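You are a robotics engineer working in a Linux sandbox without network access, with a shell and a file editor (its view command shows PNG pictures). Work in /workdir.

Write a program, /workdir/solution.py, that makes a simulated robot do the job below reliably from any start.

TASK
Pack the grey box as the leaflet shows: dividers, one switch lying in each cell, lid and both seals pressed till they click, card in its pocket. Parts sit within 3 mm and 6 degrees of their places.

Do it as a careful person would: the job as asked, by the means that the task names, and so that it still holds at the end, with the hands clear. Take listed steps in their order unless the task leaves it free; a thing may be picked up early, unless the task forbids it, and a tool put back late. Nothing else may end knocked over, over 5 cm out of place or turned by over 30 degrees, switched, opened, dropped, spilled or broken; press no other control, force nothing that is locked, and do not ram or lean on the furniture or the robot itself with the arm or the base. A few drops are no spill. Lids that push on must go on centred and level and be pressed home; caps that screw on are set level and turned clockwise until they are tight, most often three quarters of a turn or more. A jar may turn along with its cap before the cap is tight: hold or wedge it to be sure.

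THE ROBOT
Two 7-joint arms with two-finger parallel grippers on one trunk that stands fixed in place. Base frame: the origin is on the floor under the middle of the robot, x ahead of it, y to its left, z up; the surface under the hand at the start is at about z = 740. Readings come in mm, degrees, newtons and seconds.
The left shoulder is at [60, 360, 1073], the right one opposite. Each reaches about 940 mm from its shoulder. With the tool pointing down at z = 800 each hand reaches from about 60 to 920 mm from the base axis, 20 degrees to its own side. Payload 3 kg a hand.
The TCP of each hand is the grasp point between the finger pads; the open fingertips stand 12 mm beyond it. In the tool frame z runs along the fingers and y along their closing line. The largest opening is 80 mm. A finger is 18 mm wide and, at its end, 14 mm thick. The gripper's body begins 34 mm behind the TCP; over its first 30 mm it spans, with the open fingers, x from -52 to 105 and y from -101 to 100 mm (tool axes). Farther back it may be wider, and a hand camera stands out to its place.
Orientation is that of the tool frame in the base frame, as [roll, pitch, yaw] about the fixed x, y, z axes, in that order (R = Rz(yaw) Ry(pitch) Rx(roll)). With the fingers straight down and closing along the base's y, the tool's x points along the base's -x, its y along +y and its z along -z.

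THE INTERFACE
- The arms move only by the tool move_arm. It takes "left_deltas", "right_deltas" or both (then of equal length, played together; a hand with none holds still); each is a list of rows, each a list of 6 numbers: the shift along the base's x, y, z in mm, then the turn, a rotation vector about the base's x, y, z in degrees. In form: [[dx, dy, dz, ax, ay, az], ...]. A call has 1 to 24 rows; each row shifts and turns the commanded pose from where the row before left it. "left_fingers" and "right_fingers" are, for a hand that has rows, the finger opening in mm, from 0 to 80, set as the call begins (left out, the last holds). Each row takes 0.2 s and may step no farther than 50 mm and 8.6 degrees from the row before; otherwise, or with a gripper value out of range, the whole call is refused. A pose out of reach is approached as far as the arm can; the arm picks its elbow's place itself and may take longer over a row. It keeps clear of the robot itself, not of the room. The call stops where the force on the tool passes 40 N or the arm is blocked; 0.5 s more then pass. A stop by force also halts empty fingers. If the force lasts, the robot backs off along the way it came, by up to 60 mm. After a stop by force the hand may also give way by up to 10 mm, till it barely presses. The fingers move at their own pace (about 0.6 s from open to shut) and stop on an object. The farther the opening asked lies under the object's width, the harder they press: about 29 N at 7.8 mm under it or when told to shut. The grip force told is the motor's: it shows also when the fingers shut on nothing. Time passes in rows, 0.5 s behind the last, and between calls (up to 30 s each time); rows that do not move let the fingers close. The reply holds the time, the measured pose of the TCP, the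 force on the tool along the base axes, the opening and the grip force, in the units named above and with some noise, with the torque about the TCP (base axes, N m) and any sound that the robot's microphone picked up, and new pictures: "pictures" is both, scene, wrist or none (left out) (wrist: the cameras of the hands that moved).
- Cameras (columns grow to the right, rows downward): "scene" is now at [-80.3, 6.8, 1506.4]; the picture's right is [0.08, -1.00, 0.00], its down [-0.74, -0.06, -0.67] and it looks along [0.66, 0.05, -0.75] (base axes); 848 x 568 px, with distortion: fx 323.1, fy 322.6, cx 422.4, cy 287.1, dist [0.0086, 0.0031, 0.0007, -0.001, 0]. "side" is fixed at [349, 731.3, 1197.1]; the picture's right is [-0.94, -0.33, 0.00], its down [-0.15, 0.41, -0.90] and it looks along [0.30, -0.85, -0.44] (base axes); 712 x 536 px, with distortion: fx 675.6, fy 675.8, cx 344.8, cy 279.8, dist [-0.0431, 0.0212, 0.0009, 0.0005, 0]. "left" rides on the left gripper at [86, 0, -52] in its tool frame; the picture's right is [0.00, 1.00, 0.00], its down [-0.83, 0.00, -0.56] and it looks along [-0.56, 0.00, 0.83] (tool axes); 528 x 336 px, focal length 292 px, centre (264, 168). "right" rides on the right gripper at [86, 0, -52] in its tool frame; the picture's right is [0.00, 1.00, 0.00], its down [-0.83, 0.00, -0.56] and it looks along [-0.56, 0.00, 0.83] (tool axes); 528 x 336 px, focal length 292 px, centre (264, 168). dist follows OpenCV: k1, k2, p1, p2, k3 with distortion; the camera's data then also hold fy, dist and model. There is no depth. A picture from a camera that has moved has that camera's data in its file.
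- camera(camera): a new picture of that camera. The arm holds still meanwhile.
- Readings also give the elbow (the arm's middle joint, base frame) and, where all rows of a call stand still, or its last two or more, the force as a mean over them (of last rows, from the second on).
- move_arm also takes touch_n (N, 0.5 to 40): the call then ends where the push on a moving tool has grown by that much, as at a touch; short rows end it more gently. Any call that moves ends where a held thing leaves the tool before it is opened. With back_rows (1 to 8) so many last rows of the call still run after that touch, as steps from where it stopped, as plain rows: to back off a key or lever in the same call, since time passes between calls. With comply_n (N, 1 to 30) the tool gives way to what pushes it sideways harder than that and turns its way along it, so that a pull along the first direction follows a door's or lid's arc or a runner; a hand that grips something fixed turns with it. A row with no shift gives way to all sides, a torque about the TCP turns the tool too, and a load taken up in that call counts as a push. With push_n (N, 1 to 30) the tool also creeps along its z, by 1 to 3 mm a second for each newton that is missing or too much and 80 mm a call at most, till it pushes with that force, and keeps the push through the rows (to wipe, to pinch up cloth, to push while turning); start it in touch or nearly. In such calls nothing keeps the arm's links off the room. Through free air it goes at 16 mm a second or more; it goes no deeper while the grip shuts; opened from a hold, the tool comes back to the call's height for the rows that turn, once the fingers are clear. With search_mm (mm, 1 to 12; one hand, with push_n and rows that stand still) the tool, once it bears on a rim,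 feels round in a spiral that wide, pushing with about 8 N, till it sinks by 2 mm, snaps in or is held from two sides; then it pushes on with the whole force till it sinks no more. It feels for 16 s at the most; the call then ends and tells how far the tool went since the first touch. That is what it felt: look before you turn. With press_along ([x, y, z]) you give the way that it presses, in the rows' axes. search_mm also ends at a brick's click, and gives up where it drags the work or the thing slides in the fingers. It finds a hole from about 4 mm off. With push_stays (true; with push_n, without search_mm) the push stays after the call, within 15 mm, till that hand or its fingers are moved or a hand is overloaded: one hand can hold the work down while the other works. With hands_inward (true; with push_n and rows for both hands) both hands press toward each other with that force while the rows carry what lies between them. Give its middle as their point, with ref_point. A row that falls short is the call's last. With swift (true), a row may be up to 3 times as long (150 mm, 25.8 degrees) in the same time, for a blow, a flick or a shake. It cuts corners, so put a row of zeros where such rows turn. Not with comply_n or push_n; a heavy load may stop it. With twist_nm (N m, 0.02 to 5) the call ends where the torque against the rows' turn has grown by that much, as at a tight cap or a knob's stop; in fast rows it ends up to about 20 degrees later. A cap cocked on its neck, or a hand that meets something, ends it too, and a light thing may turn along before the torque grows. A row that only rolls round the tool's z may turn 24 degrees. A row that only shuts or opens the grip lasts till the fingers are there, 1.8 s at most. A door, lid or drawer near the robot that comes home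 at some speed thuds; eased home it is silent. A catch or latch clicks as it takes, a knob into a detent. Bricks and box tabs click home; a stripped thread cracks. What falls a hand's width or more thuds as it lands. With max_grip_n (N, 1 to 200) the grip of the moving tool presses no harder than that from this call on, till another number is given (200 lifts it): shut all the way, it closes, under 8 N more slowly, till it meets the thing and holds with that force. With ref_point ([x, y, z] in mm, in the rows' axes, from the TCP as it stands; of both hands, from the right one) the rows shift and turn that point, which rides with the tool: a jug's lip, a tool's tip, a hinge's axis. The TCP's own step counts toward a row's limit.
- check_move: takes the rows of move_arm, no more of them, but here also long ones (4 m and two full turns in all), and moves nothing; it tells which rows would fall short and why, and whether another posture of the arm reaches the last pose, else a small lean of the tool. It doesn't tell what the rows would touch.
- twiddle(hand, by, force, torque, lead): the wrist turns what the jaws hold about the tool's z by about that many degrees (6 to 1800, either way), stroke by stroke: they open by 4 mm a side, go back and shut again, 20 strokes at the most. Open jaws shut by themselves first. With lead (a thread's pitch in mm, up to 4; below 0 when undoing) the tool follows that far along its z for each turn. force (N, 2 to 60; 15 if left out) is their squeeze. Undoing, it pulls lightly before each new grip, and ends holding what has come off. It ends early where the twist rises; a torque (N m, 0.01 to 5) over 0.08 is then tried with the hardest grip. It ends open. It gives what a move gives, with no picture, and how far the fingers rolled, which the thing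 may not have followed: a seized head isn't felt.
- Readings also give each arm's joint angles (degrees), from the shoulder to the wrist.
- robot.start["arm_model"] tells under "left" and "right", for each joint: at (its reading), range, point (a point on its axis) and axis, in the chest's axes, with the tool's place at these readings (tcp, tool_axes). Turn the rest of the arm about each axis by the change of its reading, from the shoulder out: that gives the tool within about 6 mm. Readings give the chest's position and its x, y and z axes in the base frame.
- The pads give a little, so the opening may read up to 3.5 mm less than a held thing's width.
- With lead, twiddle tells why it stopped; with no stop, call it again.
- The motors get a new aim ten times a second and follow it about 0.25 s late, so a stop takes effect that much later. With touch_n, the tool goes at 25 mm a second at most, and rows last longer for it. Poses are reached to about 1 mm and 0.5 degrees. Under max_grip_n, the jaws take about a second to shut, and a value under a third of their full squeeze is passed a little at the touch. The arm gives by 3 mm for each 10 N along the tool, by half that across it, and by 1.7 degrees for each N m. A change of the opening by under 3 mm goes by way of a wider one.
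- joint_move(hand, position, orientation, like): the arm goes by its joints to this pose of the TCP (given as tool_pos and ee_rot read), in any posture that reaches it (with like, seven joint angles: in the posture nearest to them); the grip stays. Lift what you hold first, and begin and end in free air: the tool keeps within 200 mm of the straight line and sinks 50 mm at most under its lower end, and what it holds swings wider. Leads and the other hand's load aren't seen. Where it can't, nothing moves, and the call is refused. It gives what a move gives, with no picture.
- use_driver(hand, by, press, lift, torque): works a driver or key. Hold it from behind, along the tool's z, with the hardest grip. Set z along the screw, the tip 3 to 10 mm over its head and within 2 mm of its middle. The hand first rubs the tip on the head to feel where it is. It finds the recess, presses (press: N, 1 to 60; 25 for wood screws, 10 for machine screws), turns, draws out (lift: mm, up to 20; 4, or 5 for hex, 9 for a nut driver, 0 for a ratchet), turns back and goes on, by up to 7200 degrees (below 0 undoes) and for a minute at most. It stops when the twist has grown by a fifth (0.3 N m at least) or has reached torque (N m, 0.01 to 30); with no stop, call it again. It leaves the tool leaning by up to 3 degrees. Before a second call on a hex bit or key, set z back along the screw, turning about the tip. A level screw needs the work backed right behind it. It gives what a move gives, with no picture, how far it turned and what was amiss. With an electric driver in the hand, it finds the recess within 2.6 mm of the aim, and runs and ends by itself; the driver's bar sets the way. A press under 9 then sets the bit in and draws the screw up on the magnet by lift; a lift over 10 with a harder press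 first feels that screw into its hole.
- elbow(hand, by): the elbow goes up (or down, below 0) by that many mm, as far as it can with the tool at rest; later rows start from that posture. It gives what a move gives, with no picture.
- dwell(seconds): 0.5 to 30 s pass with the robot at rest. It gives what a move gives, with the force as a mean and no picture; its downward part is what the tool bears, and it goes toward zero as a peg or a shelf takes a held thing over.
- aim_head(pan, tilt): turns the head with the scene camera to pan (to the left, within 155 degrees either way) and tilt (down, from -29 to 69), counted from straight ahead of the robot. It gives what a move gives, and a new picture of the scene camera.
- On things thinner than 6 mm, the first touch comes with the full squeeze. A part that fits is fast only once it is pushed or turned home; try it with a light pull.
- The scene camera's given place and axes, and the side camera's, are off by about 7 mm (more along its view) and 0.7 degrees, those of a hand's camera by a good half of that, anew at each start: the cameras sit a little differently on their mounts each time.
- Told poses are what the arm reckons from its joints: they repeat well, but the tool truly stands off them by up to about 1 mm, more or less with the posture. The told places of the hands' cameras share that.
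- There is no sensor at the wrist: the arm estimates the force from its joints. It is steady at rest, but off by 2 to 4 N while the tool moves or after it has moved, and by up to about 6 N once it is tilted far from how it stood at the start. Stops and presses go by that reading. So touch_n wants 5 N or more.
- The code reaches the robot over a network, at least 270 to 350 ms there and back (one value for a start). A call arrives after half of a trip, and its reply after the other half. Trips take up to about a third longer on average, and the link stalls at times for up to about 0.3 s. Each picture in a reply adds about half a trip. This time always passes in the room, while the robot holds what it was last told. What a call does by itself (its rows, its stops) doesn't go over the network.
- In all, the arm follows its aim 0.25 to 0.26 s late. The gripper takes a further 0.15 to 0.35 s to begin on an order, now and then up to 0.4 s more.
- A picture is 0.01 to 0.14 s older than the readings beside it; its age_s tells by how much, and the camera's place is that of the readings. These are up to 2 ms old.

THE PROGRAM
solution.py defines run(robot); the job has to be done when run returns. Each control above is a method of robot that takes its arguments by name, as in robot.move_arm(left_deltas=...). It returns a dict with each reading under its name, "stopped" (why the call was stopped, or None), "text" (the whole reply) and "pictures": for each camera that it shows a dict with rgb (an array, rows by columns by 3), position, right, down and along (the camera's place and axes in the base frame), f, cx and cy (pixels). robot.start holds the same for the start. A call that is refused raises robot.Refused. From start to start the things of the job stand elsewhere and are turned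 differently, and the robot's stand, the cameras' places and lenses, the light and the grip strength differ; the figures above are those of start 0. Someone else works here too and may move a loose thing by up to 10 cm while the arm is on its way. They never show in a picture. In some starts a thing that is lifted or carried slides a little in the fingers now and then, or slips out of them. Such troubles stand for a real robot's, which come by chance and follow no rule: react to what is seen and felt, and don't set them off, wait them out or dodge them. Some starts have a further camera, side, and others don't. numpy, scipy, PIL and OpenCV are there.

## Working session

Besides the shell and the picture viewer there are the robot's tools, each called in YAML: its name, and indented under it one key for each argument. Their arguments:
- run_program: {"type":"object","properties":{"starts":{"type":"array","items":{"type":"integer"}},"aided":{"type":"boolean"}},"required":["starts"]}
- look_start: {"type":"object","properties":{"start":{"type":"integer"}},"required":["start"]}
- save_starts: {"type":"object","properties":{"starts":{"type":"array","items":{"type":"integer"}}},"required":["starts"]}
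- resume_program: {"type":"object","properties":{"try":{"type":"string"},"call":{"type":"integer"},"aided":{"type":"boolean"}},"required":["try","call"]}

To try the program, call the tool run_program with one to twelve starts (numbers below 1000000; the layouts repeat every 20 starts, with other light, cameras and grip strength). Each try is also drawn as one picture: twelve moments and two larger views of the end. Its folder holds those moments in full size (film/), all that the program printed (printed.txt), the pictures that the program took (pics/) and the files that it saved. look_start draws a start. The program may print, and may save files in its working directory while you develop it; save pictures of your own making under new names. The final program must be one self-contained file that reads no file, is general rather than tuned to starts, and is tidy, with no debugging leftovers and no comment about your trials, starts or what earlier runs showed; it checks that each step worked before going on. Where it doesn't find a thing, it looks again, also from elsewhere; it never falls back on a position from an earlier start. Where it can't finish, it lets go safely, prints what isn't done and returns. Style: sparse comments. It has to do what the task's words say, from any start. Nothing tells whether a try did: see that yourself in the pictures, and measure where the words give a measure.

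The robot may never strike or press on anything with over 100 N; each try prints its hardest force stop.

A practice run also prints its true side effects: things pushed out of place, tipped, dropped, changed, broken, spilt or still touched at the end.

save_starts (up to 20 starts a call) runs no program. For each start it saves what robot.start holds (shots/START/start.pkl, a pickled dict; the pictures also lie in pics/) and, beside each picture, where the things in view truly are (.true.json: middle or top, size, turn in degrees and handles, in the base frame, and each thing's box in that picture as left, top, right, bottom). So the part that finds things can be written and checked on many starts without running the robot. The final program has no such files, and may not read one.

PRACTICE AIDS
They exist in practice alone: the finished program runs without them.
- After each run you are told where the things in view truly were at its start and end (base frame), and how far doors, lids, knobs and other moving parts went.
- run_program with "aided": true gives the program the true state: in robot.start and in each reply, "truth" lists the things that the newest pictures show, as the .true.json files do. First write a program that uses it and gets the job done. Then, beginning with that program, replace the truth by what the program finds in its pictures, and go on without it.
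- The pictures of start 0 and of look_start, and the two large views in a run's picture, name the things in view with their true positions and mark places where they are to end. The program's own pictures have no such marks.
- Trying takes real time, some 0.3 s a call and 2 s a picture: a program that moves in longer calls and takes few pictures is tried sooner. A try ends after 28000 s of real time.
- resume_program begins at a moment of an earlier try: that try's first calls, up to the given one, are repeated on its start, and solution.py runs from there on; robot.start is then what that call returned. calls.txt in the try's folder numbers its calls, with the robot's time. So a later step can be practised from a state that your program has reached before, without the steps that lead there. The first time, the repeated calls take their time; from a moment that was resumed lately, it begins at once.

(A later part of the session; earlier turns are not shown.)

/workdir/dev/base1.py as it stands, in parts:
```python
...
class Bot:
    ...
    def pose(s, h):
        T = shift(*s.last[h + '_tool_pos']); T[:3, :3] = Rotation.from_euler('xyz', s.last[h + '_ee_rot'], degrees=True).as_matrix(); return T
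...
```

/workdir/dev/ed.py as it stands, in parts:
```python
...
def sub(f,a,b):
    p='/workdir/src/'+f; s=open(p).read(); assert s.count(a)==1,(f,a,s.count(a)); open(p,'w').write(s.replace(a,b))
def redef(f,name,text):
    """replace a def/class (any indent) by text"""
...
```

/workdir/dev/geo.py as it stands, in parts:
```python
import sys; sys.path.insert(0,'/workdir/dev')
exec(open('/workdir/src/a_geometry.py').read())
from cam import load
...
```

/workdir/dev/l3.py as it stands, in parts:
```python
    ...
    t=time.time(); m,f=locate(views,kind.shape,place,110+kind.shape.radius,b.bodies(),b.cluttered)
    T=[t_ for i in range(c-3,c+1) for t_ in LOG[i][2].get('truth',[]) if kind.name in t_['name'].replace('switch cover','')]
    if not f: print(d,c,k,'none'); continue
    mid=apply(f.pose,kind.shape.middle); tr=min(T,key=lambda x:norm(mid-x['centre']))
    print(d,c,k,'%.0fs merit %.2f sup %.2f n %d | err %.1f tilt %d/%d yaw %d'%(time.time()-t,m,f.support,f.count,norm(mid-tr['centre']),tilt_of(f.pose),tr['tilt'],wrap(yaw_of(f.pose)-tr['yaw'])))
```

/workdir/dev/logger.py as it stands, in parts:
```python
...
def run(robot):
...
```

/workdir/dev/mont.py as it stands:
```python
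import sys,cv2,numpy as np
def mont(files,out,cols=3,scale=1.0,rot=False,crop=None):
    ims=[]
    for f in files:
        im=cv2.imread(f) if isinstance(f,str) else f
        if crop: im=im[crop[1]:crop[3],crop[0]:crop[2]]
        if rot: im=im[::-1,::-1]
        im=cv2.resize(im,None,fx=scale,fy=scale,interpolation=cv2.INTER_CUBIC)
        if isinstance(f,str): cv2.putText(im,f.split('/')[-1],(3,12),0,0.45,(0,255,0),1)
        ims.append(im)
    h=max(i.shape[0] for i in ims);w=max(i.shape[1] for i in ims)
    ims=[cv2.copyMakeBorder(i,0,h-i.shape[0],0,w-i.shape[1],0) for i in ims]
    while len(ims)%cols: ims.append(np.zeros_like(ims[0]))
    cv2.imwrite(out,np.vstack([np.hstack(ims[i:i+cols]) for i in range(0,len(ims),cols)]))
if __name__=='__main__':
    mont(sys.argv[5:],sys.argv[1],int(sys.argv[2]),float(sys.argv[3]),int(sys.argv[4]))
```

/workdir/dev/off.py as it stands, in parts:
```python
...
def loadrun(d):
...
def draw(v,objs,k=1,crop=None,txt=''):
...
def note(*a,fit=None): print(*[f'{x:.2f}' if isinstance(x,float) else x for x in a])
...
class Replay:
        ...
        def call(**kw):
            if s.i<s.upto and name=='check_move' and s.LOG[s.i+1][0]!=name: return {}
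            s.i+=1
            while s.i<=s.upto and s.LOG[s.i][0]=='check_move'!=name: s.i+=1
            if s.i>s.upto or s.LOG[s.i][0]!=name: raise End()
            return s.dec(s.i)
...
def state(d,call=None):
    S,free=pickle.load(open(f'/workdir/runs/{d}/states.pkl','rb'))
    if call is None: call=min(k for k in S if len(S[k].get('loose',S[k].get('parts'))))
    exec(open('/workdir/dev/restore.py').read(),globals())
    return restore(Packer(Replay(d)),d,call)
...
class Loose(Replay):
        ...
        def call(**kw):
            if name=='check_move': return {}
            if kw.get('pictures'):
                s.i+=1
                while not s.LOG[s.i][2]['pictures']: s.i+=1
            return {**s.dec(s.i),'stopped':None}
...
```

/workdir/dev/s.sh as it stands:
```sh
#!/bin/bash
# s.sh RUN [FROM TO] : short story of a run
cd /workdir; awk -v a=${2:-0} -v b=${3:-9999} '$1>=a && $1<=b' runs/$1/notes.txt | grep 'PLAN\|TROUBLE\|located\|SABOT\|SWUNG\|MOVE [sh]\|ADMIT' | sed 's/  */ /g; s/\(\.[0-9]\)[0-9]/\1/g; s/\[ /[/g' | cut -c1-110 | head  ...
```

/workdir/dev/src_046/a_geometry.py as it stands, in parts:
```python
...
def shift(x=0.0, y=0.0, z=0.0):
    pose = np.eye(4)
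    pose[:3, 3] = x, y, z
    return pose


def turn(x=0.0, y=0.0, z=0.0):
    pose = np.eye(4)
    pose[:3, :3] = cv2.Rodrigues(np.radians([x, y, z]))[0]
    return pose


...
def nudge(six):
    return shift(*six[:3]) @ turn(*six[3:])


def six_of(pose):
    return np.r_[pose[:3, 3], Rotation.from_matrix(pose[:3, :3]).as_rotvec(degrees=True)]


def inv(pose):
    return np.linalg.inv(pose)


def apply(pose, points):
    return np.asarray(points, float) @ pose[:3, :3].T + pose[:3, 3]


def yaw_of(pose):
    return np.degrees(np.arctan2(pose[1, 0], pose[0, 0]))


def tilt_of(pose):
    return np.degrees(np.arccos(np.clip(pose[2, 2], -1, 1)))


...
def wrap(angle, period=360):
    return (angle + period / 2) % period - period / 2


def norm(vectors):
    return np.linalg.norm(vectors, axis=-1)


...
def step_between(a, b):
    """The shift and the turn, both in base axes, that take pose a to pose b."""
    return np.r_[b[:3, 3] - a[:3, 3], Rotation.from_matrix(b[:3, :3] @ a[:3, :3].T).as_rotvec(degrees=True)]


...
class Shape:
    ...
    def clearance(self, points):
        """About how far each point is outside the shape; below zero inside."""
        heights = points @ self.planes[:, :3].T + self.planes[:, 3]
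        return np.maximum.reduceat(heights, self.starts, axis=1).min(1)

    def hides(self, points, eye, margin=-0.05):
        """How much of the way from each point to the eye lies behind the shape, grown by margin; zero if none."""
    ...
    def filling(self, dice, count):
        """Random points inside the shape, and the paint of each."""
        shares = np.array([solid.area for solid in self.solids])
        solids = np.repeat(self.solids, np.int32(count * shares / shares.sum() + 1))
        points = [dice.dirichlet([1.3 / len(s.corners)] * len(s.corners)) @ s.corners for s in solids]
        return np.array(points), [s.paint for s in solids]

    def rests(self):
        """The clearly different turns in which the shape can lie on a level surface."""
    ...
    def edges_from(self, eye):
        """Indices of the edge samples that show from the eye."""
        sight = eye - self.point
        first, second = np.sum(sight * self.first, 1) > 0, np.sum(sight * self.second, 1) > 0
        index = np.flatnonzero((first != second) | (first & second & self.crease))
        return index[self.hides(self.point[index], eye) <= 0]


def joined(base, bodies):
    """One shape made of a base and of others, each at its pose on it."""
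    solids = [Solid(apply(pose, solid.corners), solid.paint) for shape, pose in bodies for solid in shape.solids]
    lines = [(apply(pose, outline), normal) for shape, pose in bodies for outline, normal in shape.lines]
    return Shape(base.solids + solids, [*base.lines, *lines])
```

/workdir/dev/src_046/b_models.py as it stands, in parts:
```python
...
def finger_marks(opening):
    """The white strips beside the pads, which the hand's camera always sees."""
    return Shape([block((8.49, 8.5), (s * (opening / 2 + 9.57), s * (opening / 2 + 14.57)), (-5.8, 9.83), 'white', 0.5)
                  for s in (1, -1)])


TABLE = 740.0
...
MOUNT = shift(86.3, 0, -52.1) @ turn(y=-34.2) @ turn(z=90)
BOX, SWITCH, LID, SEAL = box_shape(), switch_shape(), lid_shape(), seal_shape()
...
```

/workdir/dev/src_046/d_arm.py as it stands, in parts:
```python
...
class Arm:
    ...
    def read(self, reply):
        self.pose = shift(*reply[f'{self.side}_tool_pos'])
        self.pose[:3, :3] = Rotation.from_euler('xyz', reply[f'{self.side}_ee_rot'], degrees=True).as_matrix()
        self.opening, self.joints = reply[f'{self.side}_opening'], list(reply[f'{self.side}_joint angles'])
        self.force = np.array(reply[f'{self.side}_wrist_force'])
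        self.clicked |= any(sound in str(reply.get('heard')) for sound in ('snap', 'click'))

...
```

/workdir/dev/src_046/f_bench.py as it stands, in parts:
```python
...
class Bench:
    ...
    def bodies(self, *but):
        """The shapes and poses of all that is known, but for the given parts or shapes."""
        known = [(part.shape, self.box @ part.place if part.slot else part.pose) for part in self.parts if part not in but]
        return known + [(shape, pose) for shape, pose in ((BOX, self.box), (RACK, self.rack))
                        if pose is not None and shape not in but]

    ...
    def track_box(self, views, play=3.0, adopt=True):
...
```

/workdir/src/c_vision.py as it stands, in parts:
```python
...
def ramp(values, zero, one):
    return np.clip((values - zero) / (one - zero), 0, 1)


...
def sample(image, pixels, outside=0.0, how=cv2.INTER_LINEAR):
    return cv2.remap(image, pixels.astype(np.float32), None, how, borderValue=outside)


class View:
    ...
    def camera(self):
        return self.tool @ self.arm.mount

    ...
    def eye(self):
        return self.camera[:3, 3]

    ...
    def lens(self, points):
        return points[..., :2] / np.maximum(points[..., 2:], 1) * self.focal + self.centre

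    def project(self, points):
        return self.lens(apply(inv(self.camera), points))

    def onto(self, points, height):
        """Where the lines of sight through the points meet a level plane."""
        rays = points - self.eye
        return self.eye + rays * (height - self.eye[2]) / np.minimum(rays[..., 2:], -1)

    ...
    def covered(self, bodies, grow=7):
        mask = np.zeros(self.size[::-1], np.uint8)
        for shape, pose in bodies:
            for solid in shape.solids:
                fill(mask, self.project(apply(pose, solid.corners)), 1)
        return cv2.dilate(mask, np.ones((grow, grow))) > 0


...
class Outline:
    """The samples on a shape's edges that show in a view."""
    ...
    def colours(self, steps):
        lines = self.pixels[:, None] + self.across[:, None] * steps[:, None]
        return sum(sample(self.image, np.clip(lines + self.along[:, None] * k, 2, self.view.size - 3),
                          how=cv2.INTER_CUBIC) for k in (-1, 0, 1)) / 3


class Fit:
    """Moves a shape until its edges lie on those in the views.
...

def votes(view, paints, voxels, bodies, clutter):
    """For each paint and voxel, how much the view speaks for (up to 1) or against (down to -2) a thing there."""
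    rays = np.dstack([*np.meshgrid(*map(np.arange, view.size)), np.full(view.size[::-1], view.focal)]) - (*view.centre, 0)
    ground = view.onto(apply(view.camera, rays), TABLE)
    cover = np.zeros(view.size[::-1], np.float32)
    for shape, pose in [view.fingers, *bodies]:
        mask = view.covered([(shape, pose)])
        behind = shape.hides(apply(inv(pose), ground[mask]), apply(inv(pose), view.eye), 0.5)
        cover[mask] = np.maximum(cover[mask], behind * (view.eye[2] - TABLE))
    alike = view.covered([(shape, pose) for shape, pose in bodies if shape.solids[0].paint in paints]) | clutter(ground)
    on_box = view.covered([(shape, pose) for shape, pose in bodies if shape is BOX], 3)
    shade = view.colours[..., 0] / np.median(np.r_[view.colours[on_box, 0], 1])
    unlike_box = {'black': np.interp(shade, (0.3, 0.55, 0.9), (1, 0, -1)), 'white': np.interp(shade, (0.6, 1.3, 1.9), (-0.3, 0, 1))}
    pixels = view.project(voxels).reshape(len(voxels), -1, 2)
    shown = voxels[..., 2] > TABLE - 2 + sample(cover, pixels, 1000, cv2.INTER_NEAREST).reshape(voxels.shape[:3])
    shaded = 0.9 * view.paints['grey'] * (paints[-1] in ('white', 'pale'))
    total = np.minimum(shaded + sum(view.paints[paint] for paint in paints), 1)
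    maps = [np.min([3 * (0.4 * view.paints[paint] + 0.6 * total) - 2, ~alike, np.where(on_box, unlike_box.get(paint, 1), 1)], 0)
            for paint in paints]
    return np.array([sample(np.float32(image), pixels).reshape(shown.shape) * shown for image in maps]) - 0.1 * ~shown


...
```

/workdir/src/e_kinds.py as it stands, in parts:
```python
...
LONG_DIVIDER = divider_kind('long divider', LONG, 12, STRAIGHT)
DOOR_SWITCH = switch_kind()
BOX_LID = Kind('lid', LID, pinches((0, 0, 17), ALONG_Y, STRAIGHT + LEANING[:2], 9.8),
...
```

```bash
cd /workdir/dev && cat > e1.py <<'EOF'
from ed import *
redef('c_vision.py','calibrate','''
def calibrate(arm, views, fits):
    """Finds how the camera sits on the hand from views of the box and the fingers. Gives the box's pose.

    Only the fingers tell how the camera is turned about the tool's axis.
    """
    start = shift(*fits[0].pose[:2, 3], TABLE) @ turn(z=yaw_of(fits[0].pose))

    def misses(x, marks):
        mount, box = MOUNT @ nudge(x[:6]), start @ shift(*x[6:9]) @ turn(z=x[9])
        pixels = np.concatenate([fit.misses(mount, box) for fit in fits]
                                + [m.misses(mount, view.tool) for m, view in zip(marks, views) if m.support > 0.6])
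        freedom = 1 if any(m.support > 0.6 for m in marks) else 0.05
        spread = (3, 3, 6, 0.3, 0.3, 0.3, 50, 50, freedom, 50, 0.25 * freedom)
        return np.r_[np.sign(pixels) * np.sqrt(np.log1p(pixels ** 2)), np.r_[x, MOUNT[2, :3] @ x[3:6]] / spread]

    x = least_squares(misses, np.zeros(10), args=([],)).x
    arm.mount = MOUNT @ nudge(x[:6])
    marks = [Fit([v], finger_marks(v.opening), v.tool, (0.7, 0.7, 3, 0.1, 0.1, 0.3), on_fingers=True) for v in views]
    note('marks', [(round(m.support, 2), m.x[:3]) for m in marks])  # dev
    x = least_squares(misses, x, args=(marks,)).x
    arm.mount, arm.table = MOUNT @ nudge(x[:6]), TABLE + x[8]
    return start @ shift(*x[6:9]) @ turn(z=x[9])
''')
EOF
python3 e1.py; cat > cal.py <<'EOF'
from off import *
import off,re
A=[];W=[]
for d in sorted(glob.glob('/workdir/runs/04[67]*')+glob.glob('/workdir/runs/039*')+glob.glob('/workdir/runs/033*')):
    d=d.split('/')[-1]; LOG,FITS,arms,V,idx=loadrun(d); N=open(f'/workdir/runs/{d}/notes.txt').read().split('\n')
    for n in [n for n in N if ' mount ' in n]:
        c=int(n.split()[0]); old=np.array([float(x) for x in re.findall(r'-?\d+\.\d*',n)]); views=[V[i] for i in idx if i<=c][-3:]; arm=views[0].arm; arm.mount=MOUNT
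        fits=[Fit([v],BOX,[f for f in FITS if f[0]==v.call][0][2],(1,1,1,.3,.3,.3)) for v in views]; M=[]
        off.note=lambda *a,**k:M.append(a[1])
        box=calibrate(arm,views,fits); new=np.r_[six_of(inv(MOUNT)@arm.mount),six_of(box)]; A.append(new-old); W.append(new)
        if abs(new-old).max()>0.6 or min(m[0] for m in M[0])<0.7: print(d,arm.side,(new-old)[[0,1,2,3,4,5,8,11]],[m[0] for m in M[0]])
A=np.array(A); print(len(A),np.median(abs(A),0)); print(np.std(W,0)[:6],np.abs(W).max(0)[:6])
EOF
python3 cal.py | cut -c1-160 | head -30
```

```text
046_start7 right [-1.91 -0.44  0.39 -0.03  0.65 -0.67 -0.54  0.88] [0.83, 0.79, 0.85]
047_start17 left [-31.6   -5.66  -5.35  -0.02  12.36 -18.21   1.35  21.99] [0.9, 0.91, 0.97]
44 [0.08 0.01 0.01 0.   0.03 0.03 0.01 0.01 0.01 0.   0.   0.04]
[2.44 2.39 5.09 0.29 0.23 0.22] [7.17 5.02 9.96 0.71 0.44 0.57]
```

```bash
cd /workdir; dev/s.sh 047_start15 125 313 60 | grep -v ADMIT; grep "out of reach" runs/047_start15/notes.txt | cut -c1-260
```

```text
128 SABOTAGE switch [23.6 38.2 71.5]
131 TROUBLE a part slipped out of the fingers
132 TROUBLE the left arm fell short
132 PLAN switch pack 4.7 left [761.0 248.2 74.4] [64.3 28.2 0. ] hold 7.4 0.0 0.0
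142 SABOTAGE switch [44.8 32.0 67.7]
145 TROUBLE a part slipped out of the fingers
180 TROUBLE a switch is missing
180 PLAN switch set down 10.7 right [720.9 -2.9 68.7] [550. 105. -178.6] hold 23.5 -90.0 0.0
190 MOVE set down 7.5 right [550. 105. 740. -0. -0. -178.2]
196 PLAN switch pack 3.7 left [550.1 105.2 -178.1] [64.3 28.2 0. ] hold 7.4 0.0 0.0
208 SABOTAGE switch [49.7 20.7 65.3]
211 TROUBLE a part slipped out of the fingers
250 TROUBLE a switch is missing
250 PLAN switch set down 18.7 left [886.8 220.9 -24.4] [575. 205. -28.6] hold 7.4 0.0 30.0
259 MOVE set down 10.0 left [575. 205. 740. 0. 0. -28.7]
260 TROUBLE a part slipped out of the fingers
263 located switch 1.1 0.8 [-252.2 277.7 -0.3 -0.5 -0.1 64.0]
263 PLAN switch set down 18.8 left [887.7 221.8 -24.6] [575. 205. -28.7] hold 7.4 0.0 30.0
271 MOVE set down 10.0 left [575. 205. 740. 0. 0. -28.7]
277 PLAN switch pack 3.6 left [574.4 204.8 -28.7] [64.3 28.2 0. ] hold 7.4 0.0 0.0
307 SABOTAGE switch [37.4 10.6 82.6]
310 TROUBLE a part slipped out of the fingers
311 TROUBLE the left arm fell short
132    !!  {'left hand out of reach, approached as far as the arm can': 'row 4 (row 4: the arm is stretched; short by 11.0 mm and 0.0 degrees)'}
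311    !!  {'left hand out of reach, approached as far as the arm can': 'row 3 (row 3: the arm is stretched; short by 10.0 mm and 0.0 degrees)'}
312    !!  {'left hand out of reach, approached as far as the arm can': 'row 1 (row 1: the arm is stretched; short by 13.0 mm and 0.0 degrees)'}
313    !!  {'left hand out of reach, approached as far as the arm can': 'row 1 (row 1: the arm is stretched; short by 25.0 mm and 0.0 degrees)'}
```

```bash
cd /workdir; for r in 15 18 19 14; do echo == $r; grep -h "SABOT\| locate" runs/047_start$r/notes.txt | sed 's/  */ /g' | awk '/SABOT/{n=0} n++<4' | cut -c1-100 | head -22; done; cd dev; cat > lost.py <<'EOF'
# lost.py run... : where each sabotaged part came to lie, with the first three views after it
from off import *
ims=[]
for d in sys.argv[1:]:
    d,*only=d.split(':'); LOG,FITS,arms,V,idx=loadrun(d)
    for n in open(f'/workdir/runs/{d}/notes.txt'):
        if 'SABOTAGE' in n and (not only or n.split()[0] in only):
            c=int(n.split()[0]); s='left' if 'left_deltas' in LOG[c][1] else 'right'; key=n.split()[2]
            T=lambda i:[t for t in LOG[i][2].get('truth',[]) if key in t['name'] and 'cover' not in t['name'] and 'glide' not in t['name']]
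            calls=[i for i in idx if i>c][:3]
            if not calls: continue
            t=max(T(calls[-1]),key=lambda t:min(norm(np.array(t['centre'])-u['centre']) for u in T(c))); b=state(d,c).bench.box
            print(d,c,calls,key,apply(inv(b),t['centre']).round(),'tilt',t['tilt'],'yaw',round(wrap(t['yaw']-yaw_of(b))))
            for i in calls:
                v=V[i]; v.arm.mount=([f[3] for f in FITS if V[f[0]].arm is v.arm and abs(f[0]-i)<1]+[v.arm.mount])[0] if 0 else v.arm.mount
                u=np.int32(np.clip(v.project(np.array(t['centre'])),(66,56),(462,280))); ims.append(draw(v,[],2,(u[0]-66,u[1]-56,u[0]+66,u[1]+56)))
mont(ims,'/workdir/pics/a.png',6)
EOF
python3 lost.py 047_start15 047_start18 047_start19
```

```text
== 15
128 SABOTAGE switch [23.61 38.26 71.52]
142 SABOTAGE switch [44.87 32.02 67.76]
149 locate [(0.55, 0.47, 302), (0.53, 0.34, 517), (0.53, 0.45, 259), (0.52, 0.44, 278)]
152 locate [(0.58, 0.44, 385), (0.53, 0.4, 311), (0.52, 0.38, 511), (0.51, 0.38, 427)]
156 locate [(0.37, 0.41, 258), (0.34, 0.38, 340), (0.34, 0.38, 356), (0.34, 0.38, 304)]
208 SABOTAGE switch [49.73 20.78 65.31]
215 locate [(0.76, 0.64, 497), (0.7, 0.58, 485), (0.56, 0.44, 496), (0.55, 0.43, 477)]
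218 locate [(0.73, 0.61, 501), (0.57, 0.44, 464), (0.55, 0.42, 506), (0.51, 0.38, 500)]
221 locate [(0.56, 0.44, 461), (0.52, 0.4, 308), (0.51, 0.38, 513), (0.51, 0.39, 425)]
307 SABOTAGE switch [37.41 10.61 82.69]
== 18
28 locate [(1.48, 0.99, 581), (1.48, 0.99, 582), (1.37, 0.89, 579), (1.37, 0.89, 579)]
28 located short divider 1.48 0.99 [ 49.09 -17.52 5.03 -84.13 -34.35 35.27]
37 located short divider 1 0.99 [ 45.93 1.16 5.13 -87.13 -21.46 21.9 ]
84 located short divider 1 0.92 [ 240.06 -149.1 1.58 -75.62 -55.32 56.56]
177 SABOTAGE switch [-87.23 20.09 65.21]
185 locate [(0.67, 0.58, 313), (0.57, 0.49, 399), (0.55, 0.46, 387), (0.54, 0.49, 324)]
188 locate [(0.67, 0.57, 349), (0.56, 0.46, 440), (0.54, 0.44, 370), (0.5, 0.47, 283)]
191 locate [(0.82, 0.74, 355), (0.6, 0.52, 410), (0.53, 0.47, 345), (0.51, 0.43, 370)]
239 SABOTAGE switch [-80.85 8.97 71.9 ]
246 locate [(0.42, 0.47, 502), (0.42, 0.47, 420), (0.42, 0.48, 466), (0.41, 0.46, 461)]
249 locate [(0.41, 0.43, 475), (0.39, 0.35, 277), (0.38, 0.41, 408), (0.38, 0.39, 501)]
252 locate [(0.43, 0.24, 486), (0.42, 0.23, 418), (0.41, 0.23, 439), (0.37, 0.19, 490)]
366 SABOTAGE switch [-59.09 3.96 121.8 ]
373 locate [(0.57, 0.61, 356), (0.52, 0.56, 419), (0.49, 0.54, 279), (0.48, 0.5, 410)]
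376 locate [(0.48, 0.51, 407), (0.48, 0.51, 459), (0.46, 0.43, 276), (0.46, 0.49, 443)]
379 locate [(0.46, 0.28, 388), (0.41, 0.23, 430), (0.41, 0.23, 487), (0.41, 0.23, 519)]
== 19
91 SABOTAGE switch [31.27 17.01 72. ]
97 locate [(0.72, 0.54, 515), (0.68, 0.48, 464), (0.68, 0.49, 471), (0.61, 0.43, 498)]
100 locate [(0.85, 0.67, 476), (0.68, 0.49, 462), (0.65, 0.48, 513), (0.63, 0.45, 412)]
100 located switch 0.85 0.67 [ 37.33 25.33 24.8 -14.33 70.49 8.89]
160 SABOTAGE switch [-34.53 24.44 65.34]
166 locate [(1.02, 0.83, 489), (0.73, 0.57, 515), (0.65, 0.49, 515), (0.64, 0.44, 440)]
166 located switch 1.02 0.83 [-19.01 29.36 19.29 -3.8 53.26 4.12]
175 located switch 1 0.84 [-19.17 28.61 19.53 -3.83 53.24 7.21]
== 14
97 SABOTAGE switch [-74.68 16.07 63.37]
103 locate [(0.91, 0.79, 320), (0.58, 0.48, 284), (0.58, 0.43, 337), (0.56, 0.45, 335)]
103 located switch 0.91 0.79 [ -64.34 16.83 26.06 -173.87 45.72 1.44]
112 located switch 1 0.77 [ -67.5 25.86 26.09 -178.09 24.22 1.56]
179 SABOTAGE switch [ -4.89 -31.74 65.02]
185 locate [(0.74, 0.6, 406), (0.68, 0.56, 476), (0.62, 0.42, 359), (0.57, 0.39, 303)]
188 locate [(0.68, 0.55, 462), (0.66, 0.52, 417), (0.65, 0.5, 417), (0.62, 0.42, 402)]
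191 locate [(0.71, 0.6, 356), (0.65, 0.51, 321), (0.64, 0.51, 338), (0.6, 0.46, 260)]
330 SABOTAGE switch [ 7.68 -26.63 67.57]
338 locate [(0.99, 0.86, 297), (0.53, 0.4, 338), (0.52, 0.39, 334), (0.51, 0.36, 235)]
338 located switch 0.99 0.86 [ 69.8 -24.77 26.13 12.39 179.01 -0.95]
399 located switch 1 0.81 [ 63.99 -28.85 4.03 -0.38 0.95 0.82]
439 SABOTAGE seal [74.44 34.72 66.9 ]
445 locate [(1.26, 0.89, 233), (1.26, 0.88, 233), (1.26, 0.88, 233), (1.25, 0.89, 233)]
445 located seal 1.26 0.89 [127.11 -21.4 6.97 88.29 -23.25 -25.53]
458 SABOTAGE seal [-84.78 44.98 67.14]
464 locate [(1.07, 0.89, 219), (1.06, 0.89, 219), (1.03, 0.9, 218), (1.02, 0.9, 218)]
464 located seal 1.07 0.89 [ -76.69 102.04 23.99 -149.98 98. -0.72]
474 locate [(1.26, 0.9, 231), (1.25, 0.9, 231), (1.24, 0.89, 231), (1.24, 0.89, 231)]
633 SABOTAGE card [ 31.79 -88.38 68.39]
640 locate [(1.17, 0.98, 515), (1.17, 0.98, 519), (1.17, 0.98, 519), (1.17, 0.98, 519)]
640 located card 1.17 0.98 [ 33.97 -84.58 -0.36 0.76 41.99 174.69]
047_start15 128 [134, 147, 148] switch [71. 22. 34.] tilt 14 yaw -5
047_start15 142 [147, 148, 149] switch [71. 22. 34.] tilt 14 yaw -5
047_start15 208 [213, 214, 215] switch [74. 37. 50.] tilt 23 yaw 1
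047_start18 177 [183, 184, 185] switch [-51.  31.  28.] tilt 90 yaw 88
047_start18 239 [244, 245, 246] switch [-53.  22.  40.] tilt 20 yaw -1
047_start18 366 [371, 372, 373] switch [-44. -26.  30.] tilt 73 yaw -89
047_start19 91 [95, 96, 97] switch [48. 28. 28.] tilt 67 yaw 9
047_start19 160 [164, 165, 166] switch [-10.  30.  26.] tilt 54 yaw 3
```

View /workdir/pics/a.png

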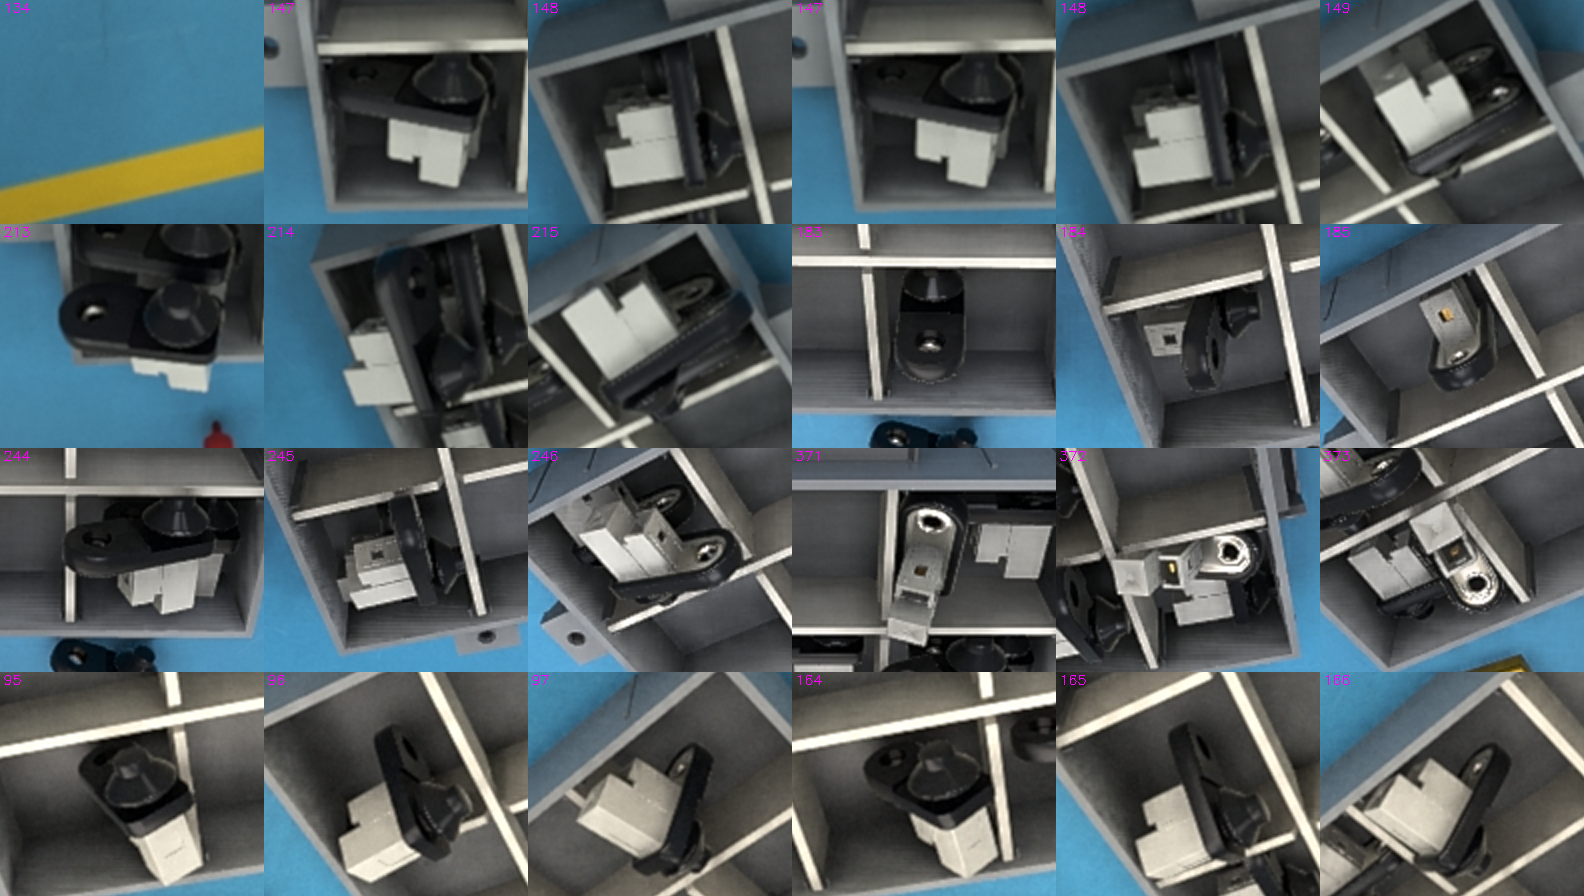

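```bash
cd /workdir/dev && cp ../src/c_vision.py c_vision_047.py && cat > e1.py <<'EOF'
from ed import *
sub('a_geometry.py','''        return index[self.hides(self.point[index], eye) <= 0]
''','''        return index[self.hides(self.point[index], eye) <= 0]

    @cached_property
    def aspects(self):
        """Directions all round the shape and, for each, 56 of the edge samples that show from there."""
        heights, angles = np.linspace(-1, 1, 300), np.arange(300) * np.pi * (3 - np.sqrt(5))
        ways = np.c_[np.c_[np.cos(angles), np.sin(angles)] * np.sqrt(1 - heights[:, None] ** 2), heights]
        shown = [self.edges_from(self.middle + 250 * way) for way in ways]
        return ways, np.array([index[np.arange(56) * len(index) // 56] for index in shown])
''')
s=open('/workdir/src/c_vision.py').read()
s=s[:s.index('def votes(')]+'''class Clues:
    """What a view shows beyond the things that are known."""

    def __init__(self, view, bodies, clutter):
        self.view, self.bodies = view, bodies
        rays = np.dstack([*np.meshgrid(*map(np.arange, view.size)), np.full(view.size[::-1], view.focal)]) - (*view.centre, 0)
        ground = view.onto(apply(view.camera, rays), TABLE)
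        self.clutter, self.cover = clutter(ground), np.zeros(view.size[::-1], np.float32)
        known_edges = np.zeros((8, *view.size[::-1]), np.uint8)
        for shape, pose in [view.fingers, *bodies]:
            mask = view.covered([(shape, pose)])
            behind = shape.hides(apply(inv(pose), ground[mask]), apply(inv(pose), view.eye), 0.5)
            self.cover[mask] = np.maximum(self.cover[mask], behind * (view.eye[2] - TABLE))
            outline = Outline(view, shape, pose, [body for body in bodies if body[1] is not pose])
            known_edges[(self.slant(outline.along), *np.int32(outline.pixels + 0.5).T[::-1])] = 1
        image = cv2.GaussianBlur(np.dstack([20 * np.sqrt(view.colours[..., 0] + 5), view.colours[..., 1:]]), (0, 0), 0.6)
        dx, dy = (cv2.Sobel(image, -1, *order) for order in ((1, 0), (0, 1)))
        edges = cv2.Canny(np.int16(dx), np.int16(dy), 14, 28, L2gradient=True) > 0
        slants = np.arctan2(-2 * np.sum(dx * dy, 2), np.sum(dy * dy - dx * dx, 2)) * 4 / np.pi
        fresh = [edges & (abs(wrap(slants - k, 8)) < 0.9) & (cv2.dilate(known_edges[k], np.ones((4, 4))) == 0) for k in range(8)]
        self.gaps = np.array([cv2.distanceTransform(np.uint8(~mask), cv2.DIST_L2, 3) for mask in fresh])

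    @staticmethod
    def slant(along):
        return np.int32(np.arctan2(along[..., 1], along[..., 0]) * 8 / np.pi + 8.5) % 8

    def votes(self, paints, voxels):
        """For each paint and voxel, how much the view speaks for (up to 1) or against (down to -2) a thing there."""
        view = self.view
        alike = view.covered([(shape, pose) for shape, pose in self.bodies if shape.solids[0].paint in paints])
        on_box = view.covered([(shape, pose) for shape, pose in self.bodies if shape is BOX], 3)
        shade = view.colours[..., 0] / np.median(np.r_[view.colours[on_box, 0], 1])
        unlike_box = {'black': np.interp(shade, (0.3, 0.6, 1, 1.6), (1, 0.1, -0.3, -1)),
                      'white': np.interp(shade, (0.5, 0.8, 1.3, 1.9), (-1, -0.2, 0, 1))}
        pixels = view.project(voxels).reshape(len(voxels), -1, 2)
        shown = voxels[..., 2] > TABLE - 2 + sample(self.cover, pixels, 1000, cv2.INTER_NEAREST).reshape(voxels.shape[:3])
        shaded = 0.9 * view.paints['grey'] * (paints[-1] in ('white', 'pale'))
        total = np.minimum(shaded + sum(view.paints[paint] for paint in paints), 1)
        maps = [np.min([3 * (0.4 * view.paints[paint] + 0.6 * total) - 2, ~self.clutter * (1 - 0.7 * alike),
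                        np.where(on_box, unlike_box.get(paint, 1), 1)], 0) for paint in paints]
        return np.array([sample(np.float32(image), pixels).reshape(shown.shape) * shown for image in maps]) - 0.1 * ~shown

    def edge_score(self, shape, turns, middles, reach):
        """For each pose, how well the shape's edges lie within reach, in pixels, of unexplained ones."""
        view, (ways, shown) = self.view, shape.aspects
        index = shown[np.argmax(np.einsum('nij,ni->nj', turns, view.eye - middles) @ ways.T, 1)]
        axes = np.float32(turns.swapaxes(1, 2) @ view.camera[:3, :3])
        points = np.float32(shape.point - shape.middle)[index] @ axes + np.float32(apply(inv(view.camera), middles))[:, None]
        tangents = np.float32(shape.tangent)[index] @ axes
        column, row = np.moveaxis(np.int32(view.lens(points) + 0.5).clip(0, view.size - 1), -1, 0)
        gaps = self.gaps[self.slant(tangents * points[..., 2:] - points * tangents[..., 2:]), row, column]
        hidden = points @ view.camera[2, :3] + view.eye[2] < TABLE - 3 + self.cover[row, column]
        return np.where(hidden, 0.35, ramp(gaps, reach, 0.5)).mean(1)


def evolve(score, turns, middles, spread, dice, wanted):
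    """Improves many poses by random steps that shrink. Gives the best that differ, each with its score."""
    scores = score(turns, middles, 0.3)
    for count, scale in zip(np.int32(wanted * np.geomspace(40, 3, 20)), np.geomspace(0.3, 0.03, 20)):
        order = np.argsort(-scores)
        niches = np.c_[1.5 * turns.reshape(-1, 9), middles / spread[0]][order].round()
        best = order[np.sort(np.unique(niches, axis=0, return_index=True)[1])[:count]]
        steps = (dice.normal(size=(len(best), 30, 6)) * spread * scale * np.linspace(0, 1, 30)[:, None]).reshape(-1, 6)
        turns = Rotation.from_rotvec(steps[:, 3:]).as_matrix() @ turns[best.repeat(30)]
        middles = middles[best.repeat(30)] + steps[:, :3]
        scores = score(turns, middles, scale)
        best = scores.reshape(-1, 30).argmax(1) + 30 * np.arange(len(best))
        turns, middles, scores = turns[best], middles[best], scores[best]
    found = []
    for k in np.argsort(-scores):
        pose = shift(*middles[k])
        pose[:3, :3] = turns[k]
        if all(norm(step_between(pose, other)) > 15 for _, other in found):
            found.append((scores[k], pose))
    return found[:wanted]


def locate(views, shape, near, radius, bodies, clutter):
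    """Looks for a shape that may lie any way up, also on or against other things. Gives a merit and a fit."""
    cell = max(1.8, shape.radius / 35)
    corner = np.array([near[0] - radius, near[1] - radius, TABLE - cell])
    size = np.int32(np.array([2 * radius, 2 * radius, 70 + shape.radius / 2]) / cell)
    voxels = corner + cell * np.moveaxis(np.indices(size), 0, -1)
    dice, clues = np.random.default_rng(0), [Clues(view, bodies, clutter) for view in views]
    points, paints = shape.filling(dice, 120)
    names, layer = np.unique(paints, return_inverse=True)
    field = np.mean([clue.votes(names, voxels) for clue in clues], axis=0)
    for body, pose in bodies:
        local = apply(inv(pose), voxels)
        within = np.all((local > body.corners.min(0)) & (local < body.corners.max(0)), -1)
        within[within] = body.clearance(local[within]) < -0.5
        field[:, within] = -2
    field[:, [0, -1]] = field[:, :, [0, -1]] = field[..., [0, -1]] = -1
    odds = field.max(0).clip(0).ravel() ** 4
    if not odds.any():
        return 0, None

    def paint_score(turns, middles):
        index = np.int32((middles[:, None] + (points - shape.middle) @ turns.swapaxes(1, 2) - corner) / cell + 0.5)
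        return field[(layer, *np.moveaxis(index.clip(0, size - 1), -1, 0))].mean(1)

    def score(turns, middles, scale):
        reach = 1.5 + 0.6 * scale * shape.radius
        return PW * paint_score(turns, middles) + np.mean([clue.edge_score(shape, turns, middles, reach) for clue in clues], 0)

    def checked(centred):
        fit = Fit(views, shape, centred @ shift(*-shape.middle), (2, 2, 2, 6, 6, 6), bodies)
        fit = Fit(views, shape, fit.pose, (1, 1, 1, 3, 3, 3), bodies)
        return fit.support + paint_score(fit.pose[None, :3, :3], apply(fit.pose, [shape.middle]))[0] / 2, fit

    spun = Rotation.from_euler('z', dice.uniform(0, 7, (4000, 1))).as_matrix()
    tumbled = Rotation.from_quat(dice.normal(size=(60000, 4))).as_matrix()
    found = []
    for turns, tilts in [(spun @ rest, 0) for rest in shape.rests()] + [(tumbled, 1)]:
        middles = dice.choice(voxels.reshape(-1, 3), len(turns), p=odds / odds.sum())
        middles -= np.einsum('nij,nj->ni', turns, dice.choice(points, len(turns)) - shape.middle)
        if not tilts:
            middles[:, 2] = TABLE + 3 - np.min(turns[0, 2] @ (shape.corners - shape.middle).T)
        spread = np.r_[shape.radius / 2.5 * np.array([1, 1, max(tilts, 0.3)]), tilts, tilts, 1]
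        found += evolve(score, turns, middles, spread, dice, 20 if tilts else 2)
    found = [checked(pose) for _, pose in sorted(found, key=lambda entry: -entry[0])[:12]]
    fit = max(found, key=lambda entry: entry[0])[1]
    found += [checked(fit.pose @ shift(*shape.middle) @ turn(*half)) for half in 180 * np.eye(3)]
    note('locate', [(round(float(m), 2), round(f.support, 2), f.count) for m, f in sorted(found, key=lambda e: -e[0])[:4]])  # dev
    return max(found, key=lambda entry: entry[0])


PW = 0.5  # dev
'''
open('/workdir/src/c_vision.py','w').write(s)
EOF
python3 e1.py; cat > l5.py <<'EOF'
# hard locate cases: l5.py [NAME=value ...] [run:call[:KIND] ...]
import os; os.environ['OPENBLAS_NUM_THREADS']='1'
from off import *
import off
from multiprocessing import Pool
cv2.setNumThreads(1)
off.note=lambda *a,**k:None
C='047_start15:149 047_start15:152 047_start18:185 047_start18:188 047_start18:191 047_start18:373 047_start19:97 047_start19:100 047_start19:166 047_start14:103 047_start14:185 047_start14:188 047_start14:191 047_start14:338'.split()
C=[a for a in sys.argv[1:] if ':' in a] or C
for a in sys.argv[1:]:
    if '=' in a: exec(a,vars(off))
def one(a):
    d,c,*K=a.split(':'); c=int(c); kind=globals()[K[0] if K else 'DOOR_SWITCH']; LOG,FITS,arms,V,idx=loadrun(d); P=state(d,c-1); b=P.bench
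    views=[V[i] for i in [i for i in idx if i<=c][-3:]]
    for v in views: v.arm.mount=[x for x in P.arms if x.side==v.arm.side][0].mount
    place=np.mean([v.field[0][:2] for v in views],0); b.track_box(views)
    t=time.time(); m,f=locate(views,kind.shape,place,110+kind.shape.radius,b.bodies(),b.cluttered)
    T=[t_ for i in range(c-3,c+1) for t_ in LOG[i][2].get('truth',[]) if kind.name in t_['name'].replace('switch cover','')]
    mid=apply(f.pose,kind.shape.middle); tr=min(T,key=lambda x:norm(mid-x['centre'])); ims=[]
    for v in views:
        u=np.int32(np.clip(v.project(mid),(66,56),(462,280))); ims.append(draw(v,[(kind.shape,f.pose)],2,(u[0]-66,u[1]-56,u[0]+66,u[1]+56)))
    return a+' %.0fs merit %.2f sup %.2f n %d | err %.1f tilt %d/%d'%(time.time()-t,m,f.support,f.count,norm(mid-tr['centre']),tilt_of(f.pose),tr['tilt']),ims
R=Pool(2).map(one,C,1)
print('\n'.join(r[0] for r in R)); mont([i for r in R for i in r[1]],'/workdir/pics/a.png',6)
EOF
time python3 l5.py
```

```text
047_start15:149 14s merit 0.96 sup 0.76 n 483 | err 1.1 tilt 15/14
047_start15:152 14s merit 0.98 sup 0.79 n 466 | err 1.0 tilt 15/14
047_start18:185 14s merit 0.90 sup 0.88 n 305 | err 1.0 tilt 90/90
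047_start18:188 14s merit 0.90 sup 0.87 n 304 | err 0.6 tilt 89/90
047_start18:191 14s merit 0.82 sup 0.80 n 354 | err 0.7 tilt 90/90
047_start18:373 16s merit 0.90 sup 0.86 n 488 | err 0.3 tilt 18/20
047_start19:97 15s merit 1.04 sup 0.84 n 497 | err 0.5 tilt 69/67
047_start19:100 15s merit 1.05 sup 0.85 n 496 | err 0.5 tilt 68/67
047_start19:166 15s merit 1.04 sup 0.83 n 486 | err 0.7 tilt 53/54
047_start14:103 15s merit 0.94 sup 0.80 n 321 | err 0.9 tilt 178/180
047_start14:185 14s merit 0.95 sup 0.76 n 460 | err 0.3 tilt 22/25
047_start14:188 14s merit 0.97 sup 0.79 n 415 | err 0.6 tilt 23/25
047_start14:191 13s merit 0.95 sup 0.81 n 338 | err 0.4 tilt 23/25
047_start14:338 13s merit 1.01 sup 0.86 n 299 | err 0.5 tilt 178/180
real	1m49.107s
user	3m17.843s
sys	0m10.619s
```

```bash
cd /workdir/dev && python3 - <<'EOF'
from ed import *
sub('c_vision.py','''

PW = 0.5  # dev
''','')
sub('c_vision.py','PW * paint_score(turns, middles) +','paint_score(turns, middles) / 2 +')
EOF
python3 l5.py 031_start10:262:BOX_LID 031_start13:391 031_start13:559:KANBAN 031_start17:130:LONG_DIVIDER 031_start9:365 033_start15:228:LONG_DIVIDER 039_start4:307:KANBAN 039_start4:373:KANBAN 046_start7:288:PUSH_SEAL 046_start7:297:PUSH_SEAL 047_start14:464:PUSH_SEAL 047_start14:640:KANBAN 047_start18:28:SHORT_DIVIDER 043_start1:10 046_start8:214 047_start15:156 047_start18:252 047_start18:379 046_start12:14:KANBAN 047_start15:156:PUSH_SEAL 2>&1 | tail -22; (export OPENBLAS_NUM_THREADS=1; timeout 300 python3 l3.py)
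```

```text
031_start10:262:BOX_LID 16s merit 1.35 sup 0.95 n 1145 | err 0.2 tilt 0/0
031_start13:391 13s merit 0.99 sup 0.86 n 306 | err 0.8 tilt 1/0
031_start13:559:KANBAN 14s merit 1.36 sup 0.99 n 636 | err 0.5 tilt 90/90
031_start17:130:LONG_DIVIDER 20s merit 1.28 sup 1.00 n 1345 | err 0.6 tilt 0/0
031_start9:365 14s merit 1.19 sup 0.88 n 532 | err 1.4 tilt 26/27
033_start15:228:LONG_DIVIDER 20s merit 1.41 sup 0.93 n 1293 | err 0.7 tilt 86/88
039_start4:307:KANBAN 14s merit 1.34 sup 0.96 n 636 | err 1.7 tilt 89/90
039_start4:373:KANBAN 15s merit 1.12 sup 0.91 n 491 | err 1.2 tilt 27/27
046_start7:288:PUSH_SEAL 12s merit 1.22 sup 0.94 n 228 | err 1.7 tilt 178/180
046_start7:297:PUSH_SEAL 13s merit 1.36 sup 0.94 n 231 | err 1.3 tilt 89/90
047_start14:464:PUSH_SEAL 13s merit 1.05 sup 0.90 n 219 | err 0.6 tilt 179/180
047_start14:640:KANBAN 16s merit 1.21 sup 0.98 n 517 | err 0.9 tilt 152/28
047_start18:28:SHORT_DIVIDER 18s merit 1.46 sup 0.99 n 582 | err 0.6 tilt 88/90
043_start1:10 15s merit 0.98 sup 0.84 n 412 | err 0.8 tilt 178/180
046_start8:214 16s merit 0.38 sup 0.39 n 276 | err 39.3 tilt 73/0
047_start15:156 15s merit 0.59 sup 0.54 n 407 | err 26.0 tilt 33/14
047_start18:252 14s merit 0.41 sup 0.25 n 473 | err 74.5 tilt 108/0
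047_start18:379 14s merit 0.57 sup 0.56 n 351 | err 36.0 tilt 146/20
046_start12:14:KANBAN 11s merit 0.24 sup 0.73 n 77 | err 128.1 tilt 62/3
047_start15:156:PUSH_SEAL 14s merit 0.37 sup 0.62 n 69 | err 15.5 tilt 60/0
043_start1 3 None 13s merit 0.92 sup 0.80 n 306 | err 0.6 tilt 179/180 yaw 0
043_start1 10 None 13s merit 0.97 sup 0.83 n 412 | err 0.8 tilt 178/180 yaw 0
043_start1 17 None 13s merit 0.98 sup 0.81 n 355 | err 0.4 tilt 179/180 yaw 0
039_start2 194 0 14s merit 1.08 sup 0.89 n 407 | err 1.3 tilt 1/0 yaw 0
039_start2 194 2 13s merit 1.06 sup 0.89 n 356 | err 1.5 tilt 1/0 yaw 0
039_start2 194 4 14s merit 1.02 sup 0.87 n 366 | err 1.2 tilt 1/0 yaw 0
039_start3 211 1 13s merit 1.08 sup 0.88 n 380 | err 0.8 tilt 1/0 yaw 0
039_start3 211 3 13s merit 1.07 sup 0.88 n 388 | err 1.1 tilt 1/0 yaw 0
039_start3 211 5 14s merit 1.00 sup 0.83 n 368 | err 1.4 tilt 2/0 yaw 0
039_start4 213 0 16s merit 0.97 sup 0.78 n 416 | err 1.2 tilt 1/0 yaw 1
039_start4 213 2 15s merit 0.97 sup 0.78 n 402 | err 1.3 tilt 1/0 yaw 0
039_start4 213 4 14s merit 1.00 sup 0.82 n 376 | err 0.8 tilt 0/0 yaw 0
039_start5 246 1 14s merit 1.05 sup 0.87 n 378 | err 0.3 tilt 1/0 yaw 0
039_start5 246 3 14s merit 1.08 sup 0.92 n 301 | err 0.4 tilt 0/0 yaw 0
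039_start5 246 5 14s merit 1.07 sup 0.88 n 351 | err 1.4 tilt 1/0 yaw 0
033_start0 272 0 14s merit 0.99 sup 0.82 n 377 | err 2.1 tilt 1/0 yaw 0
033_start0 272 2 14s merit 1.01 sup 0.81 n 413 | err 1.9 tilt 3/0 yaw 1
033_start0 272 4 13s merit 1.00 sup 0.80 n 377 | err 1.2 tilt 1/0 yaw 0
```

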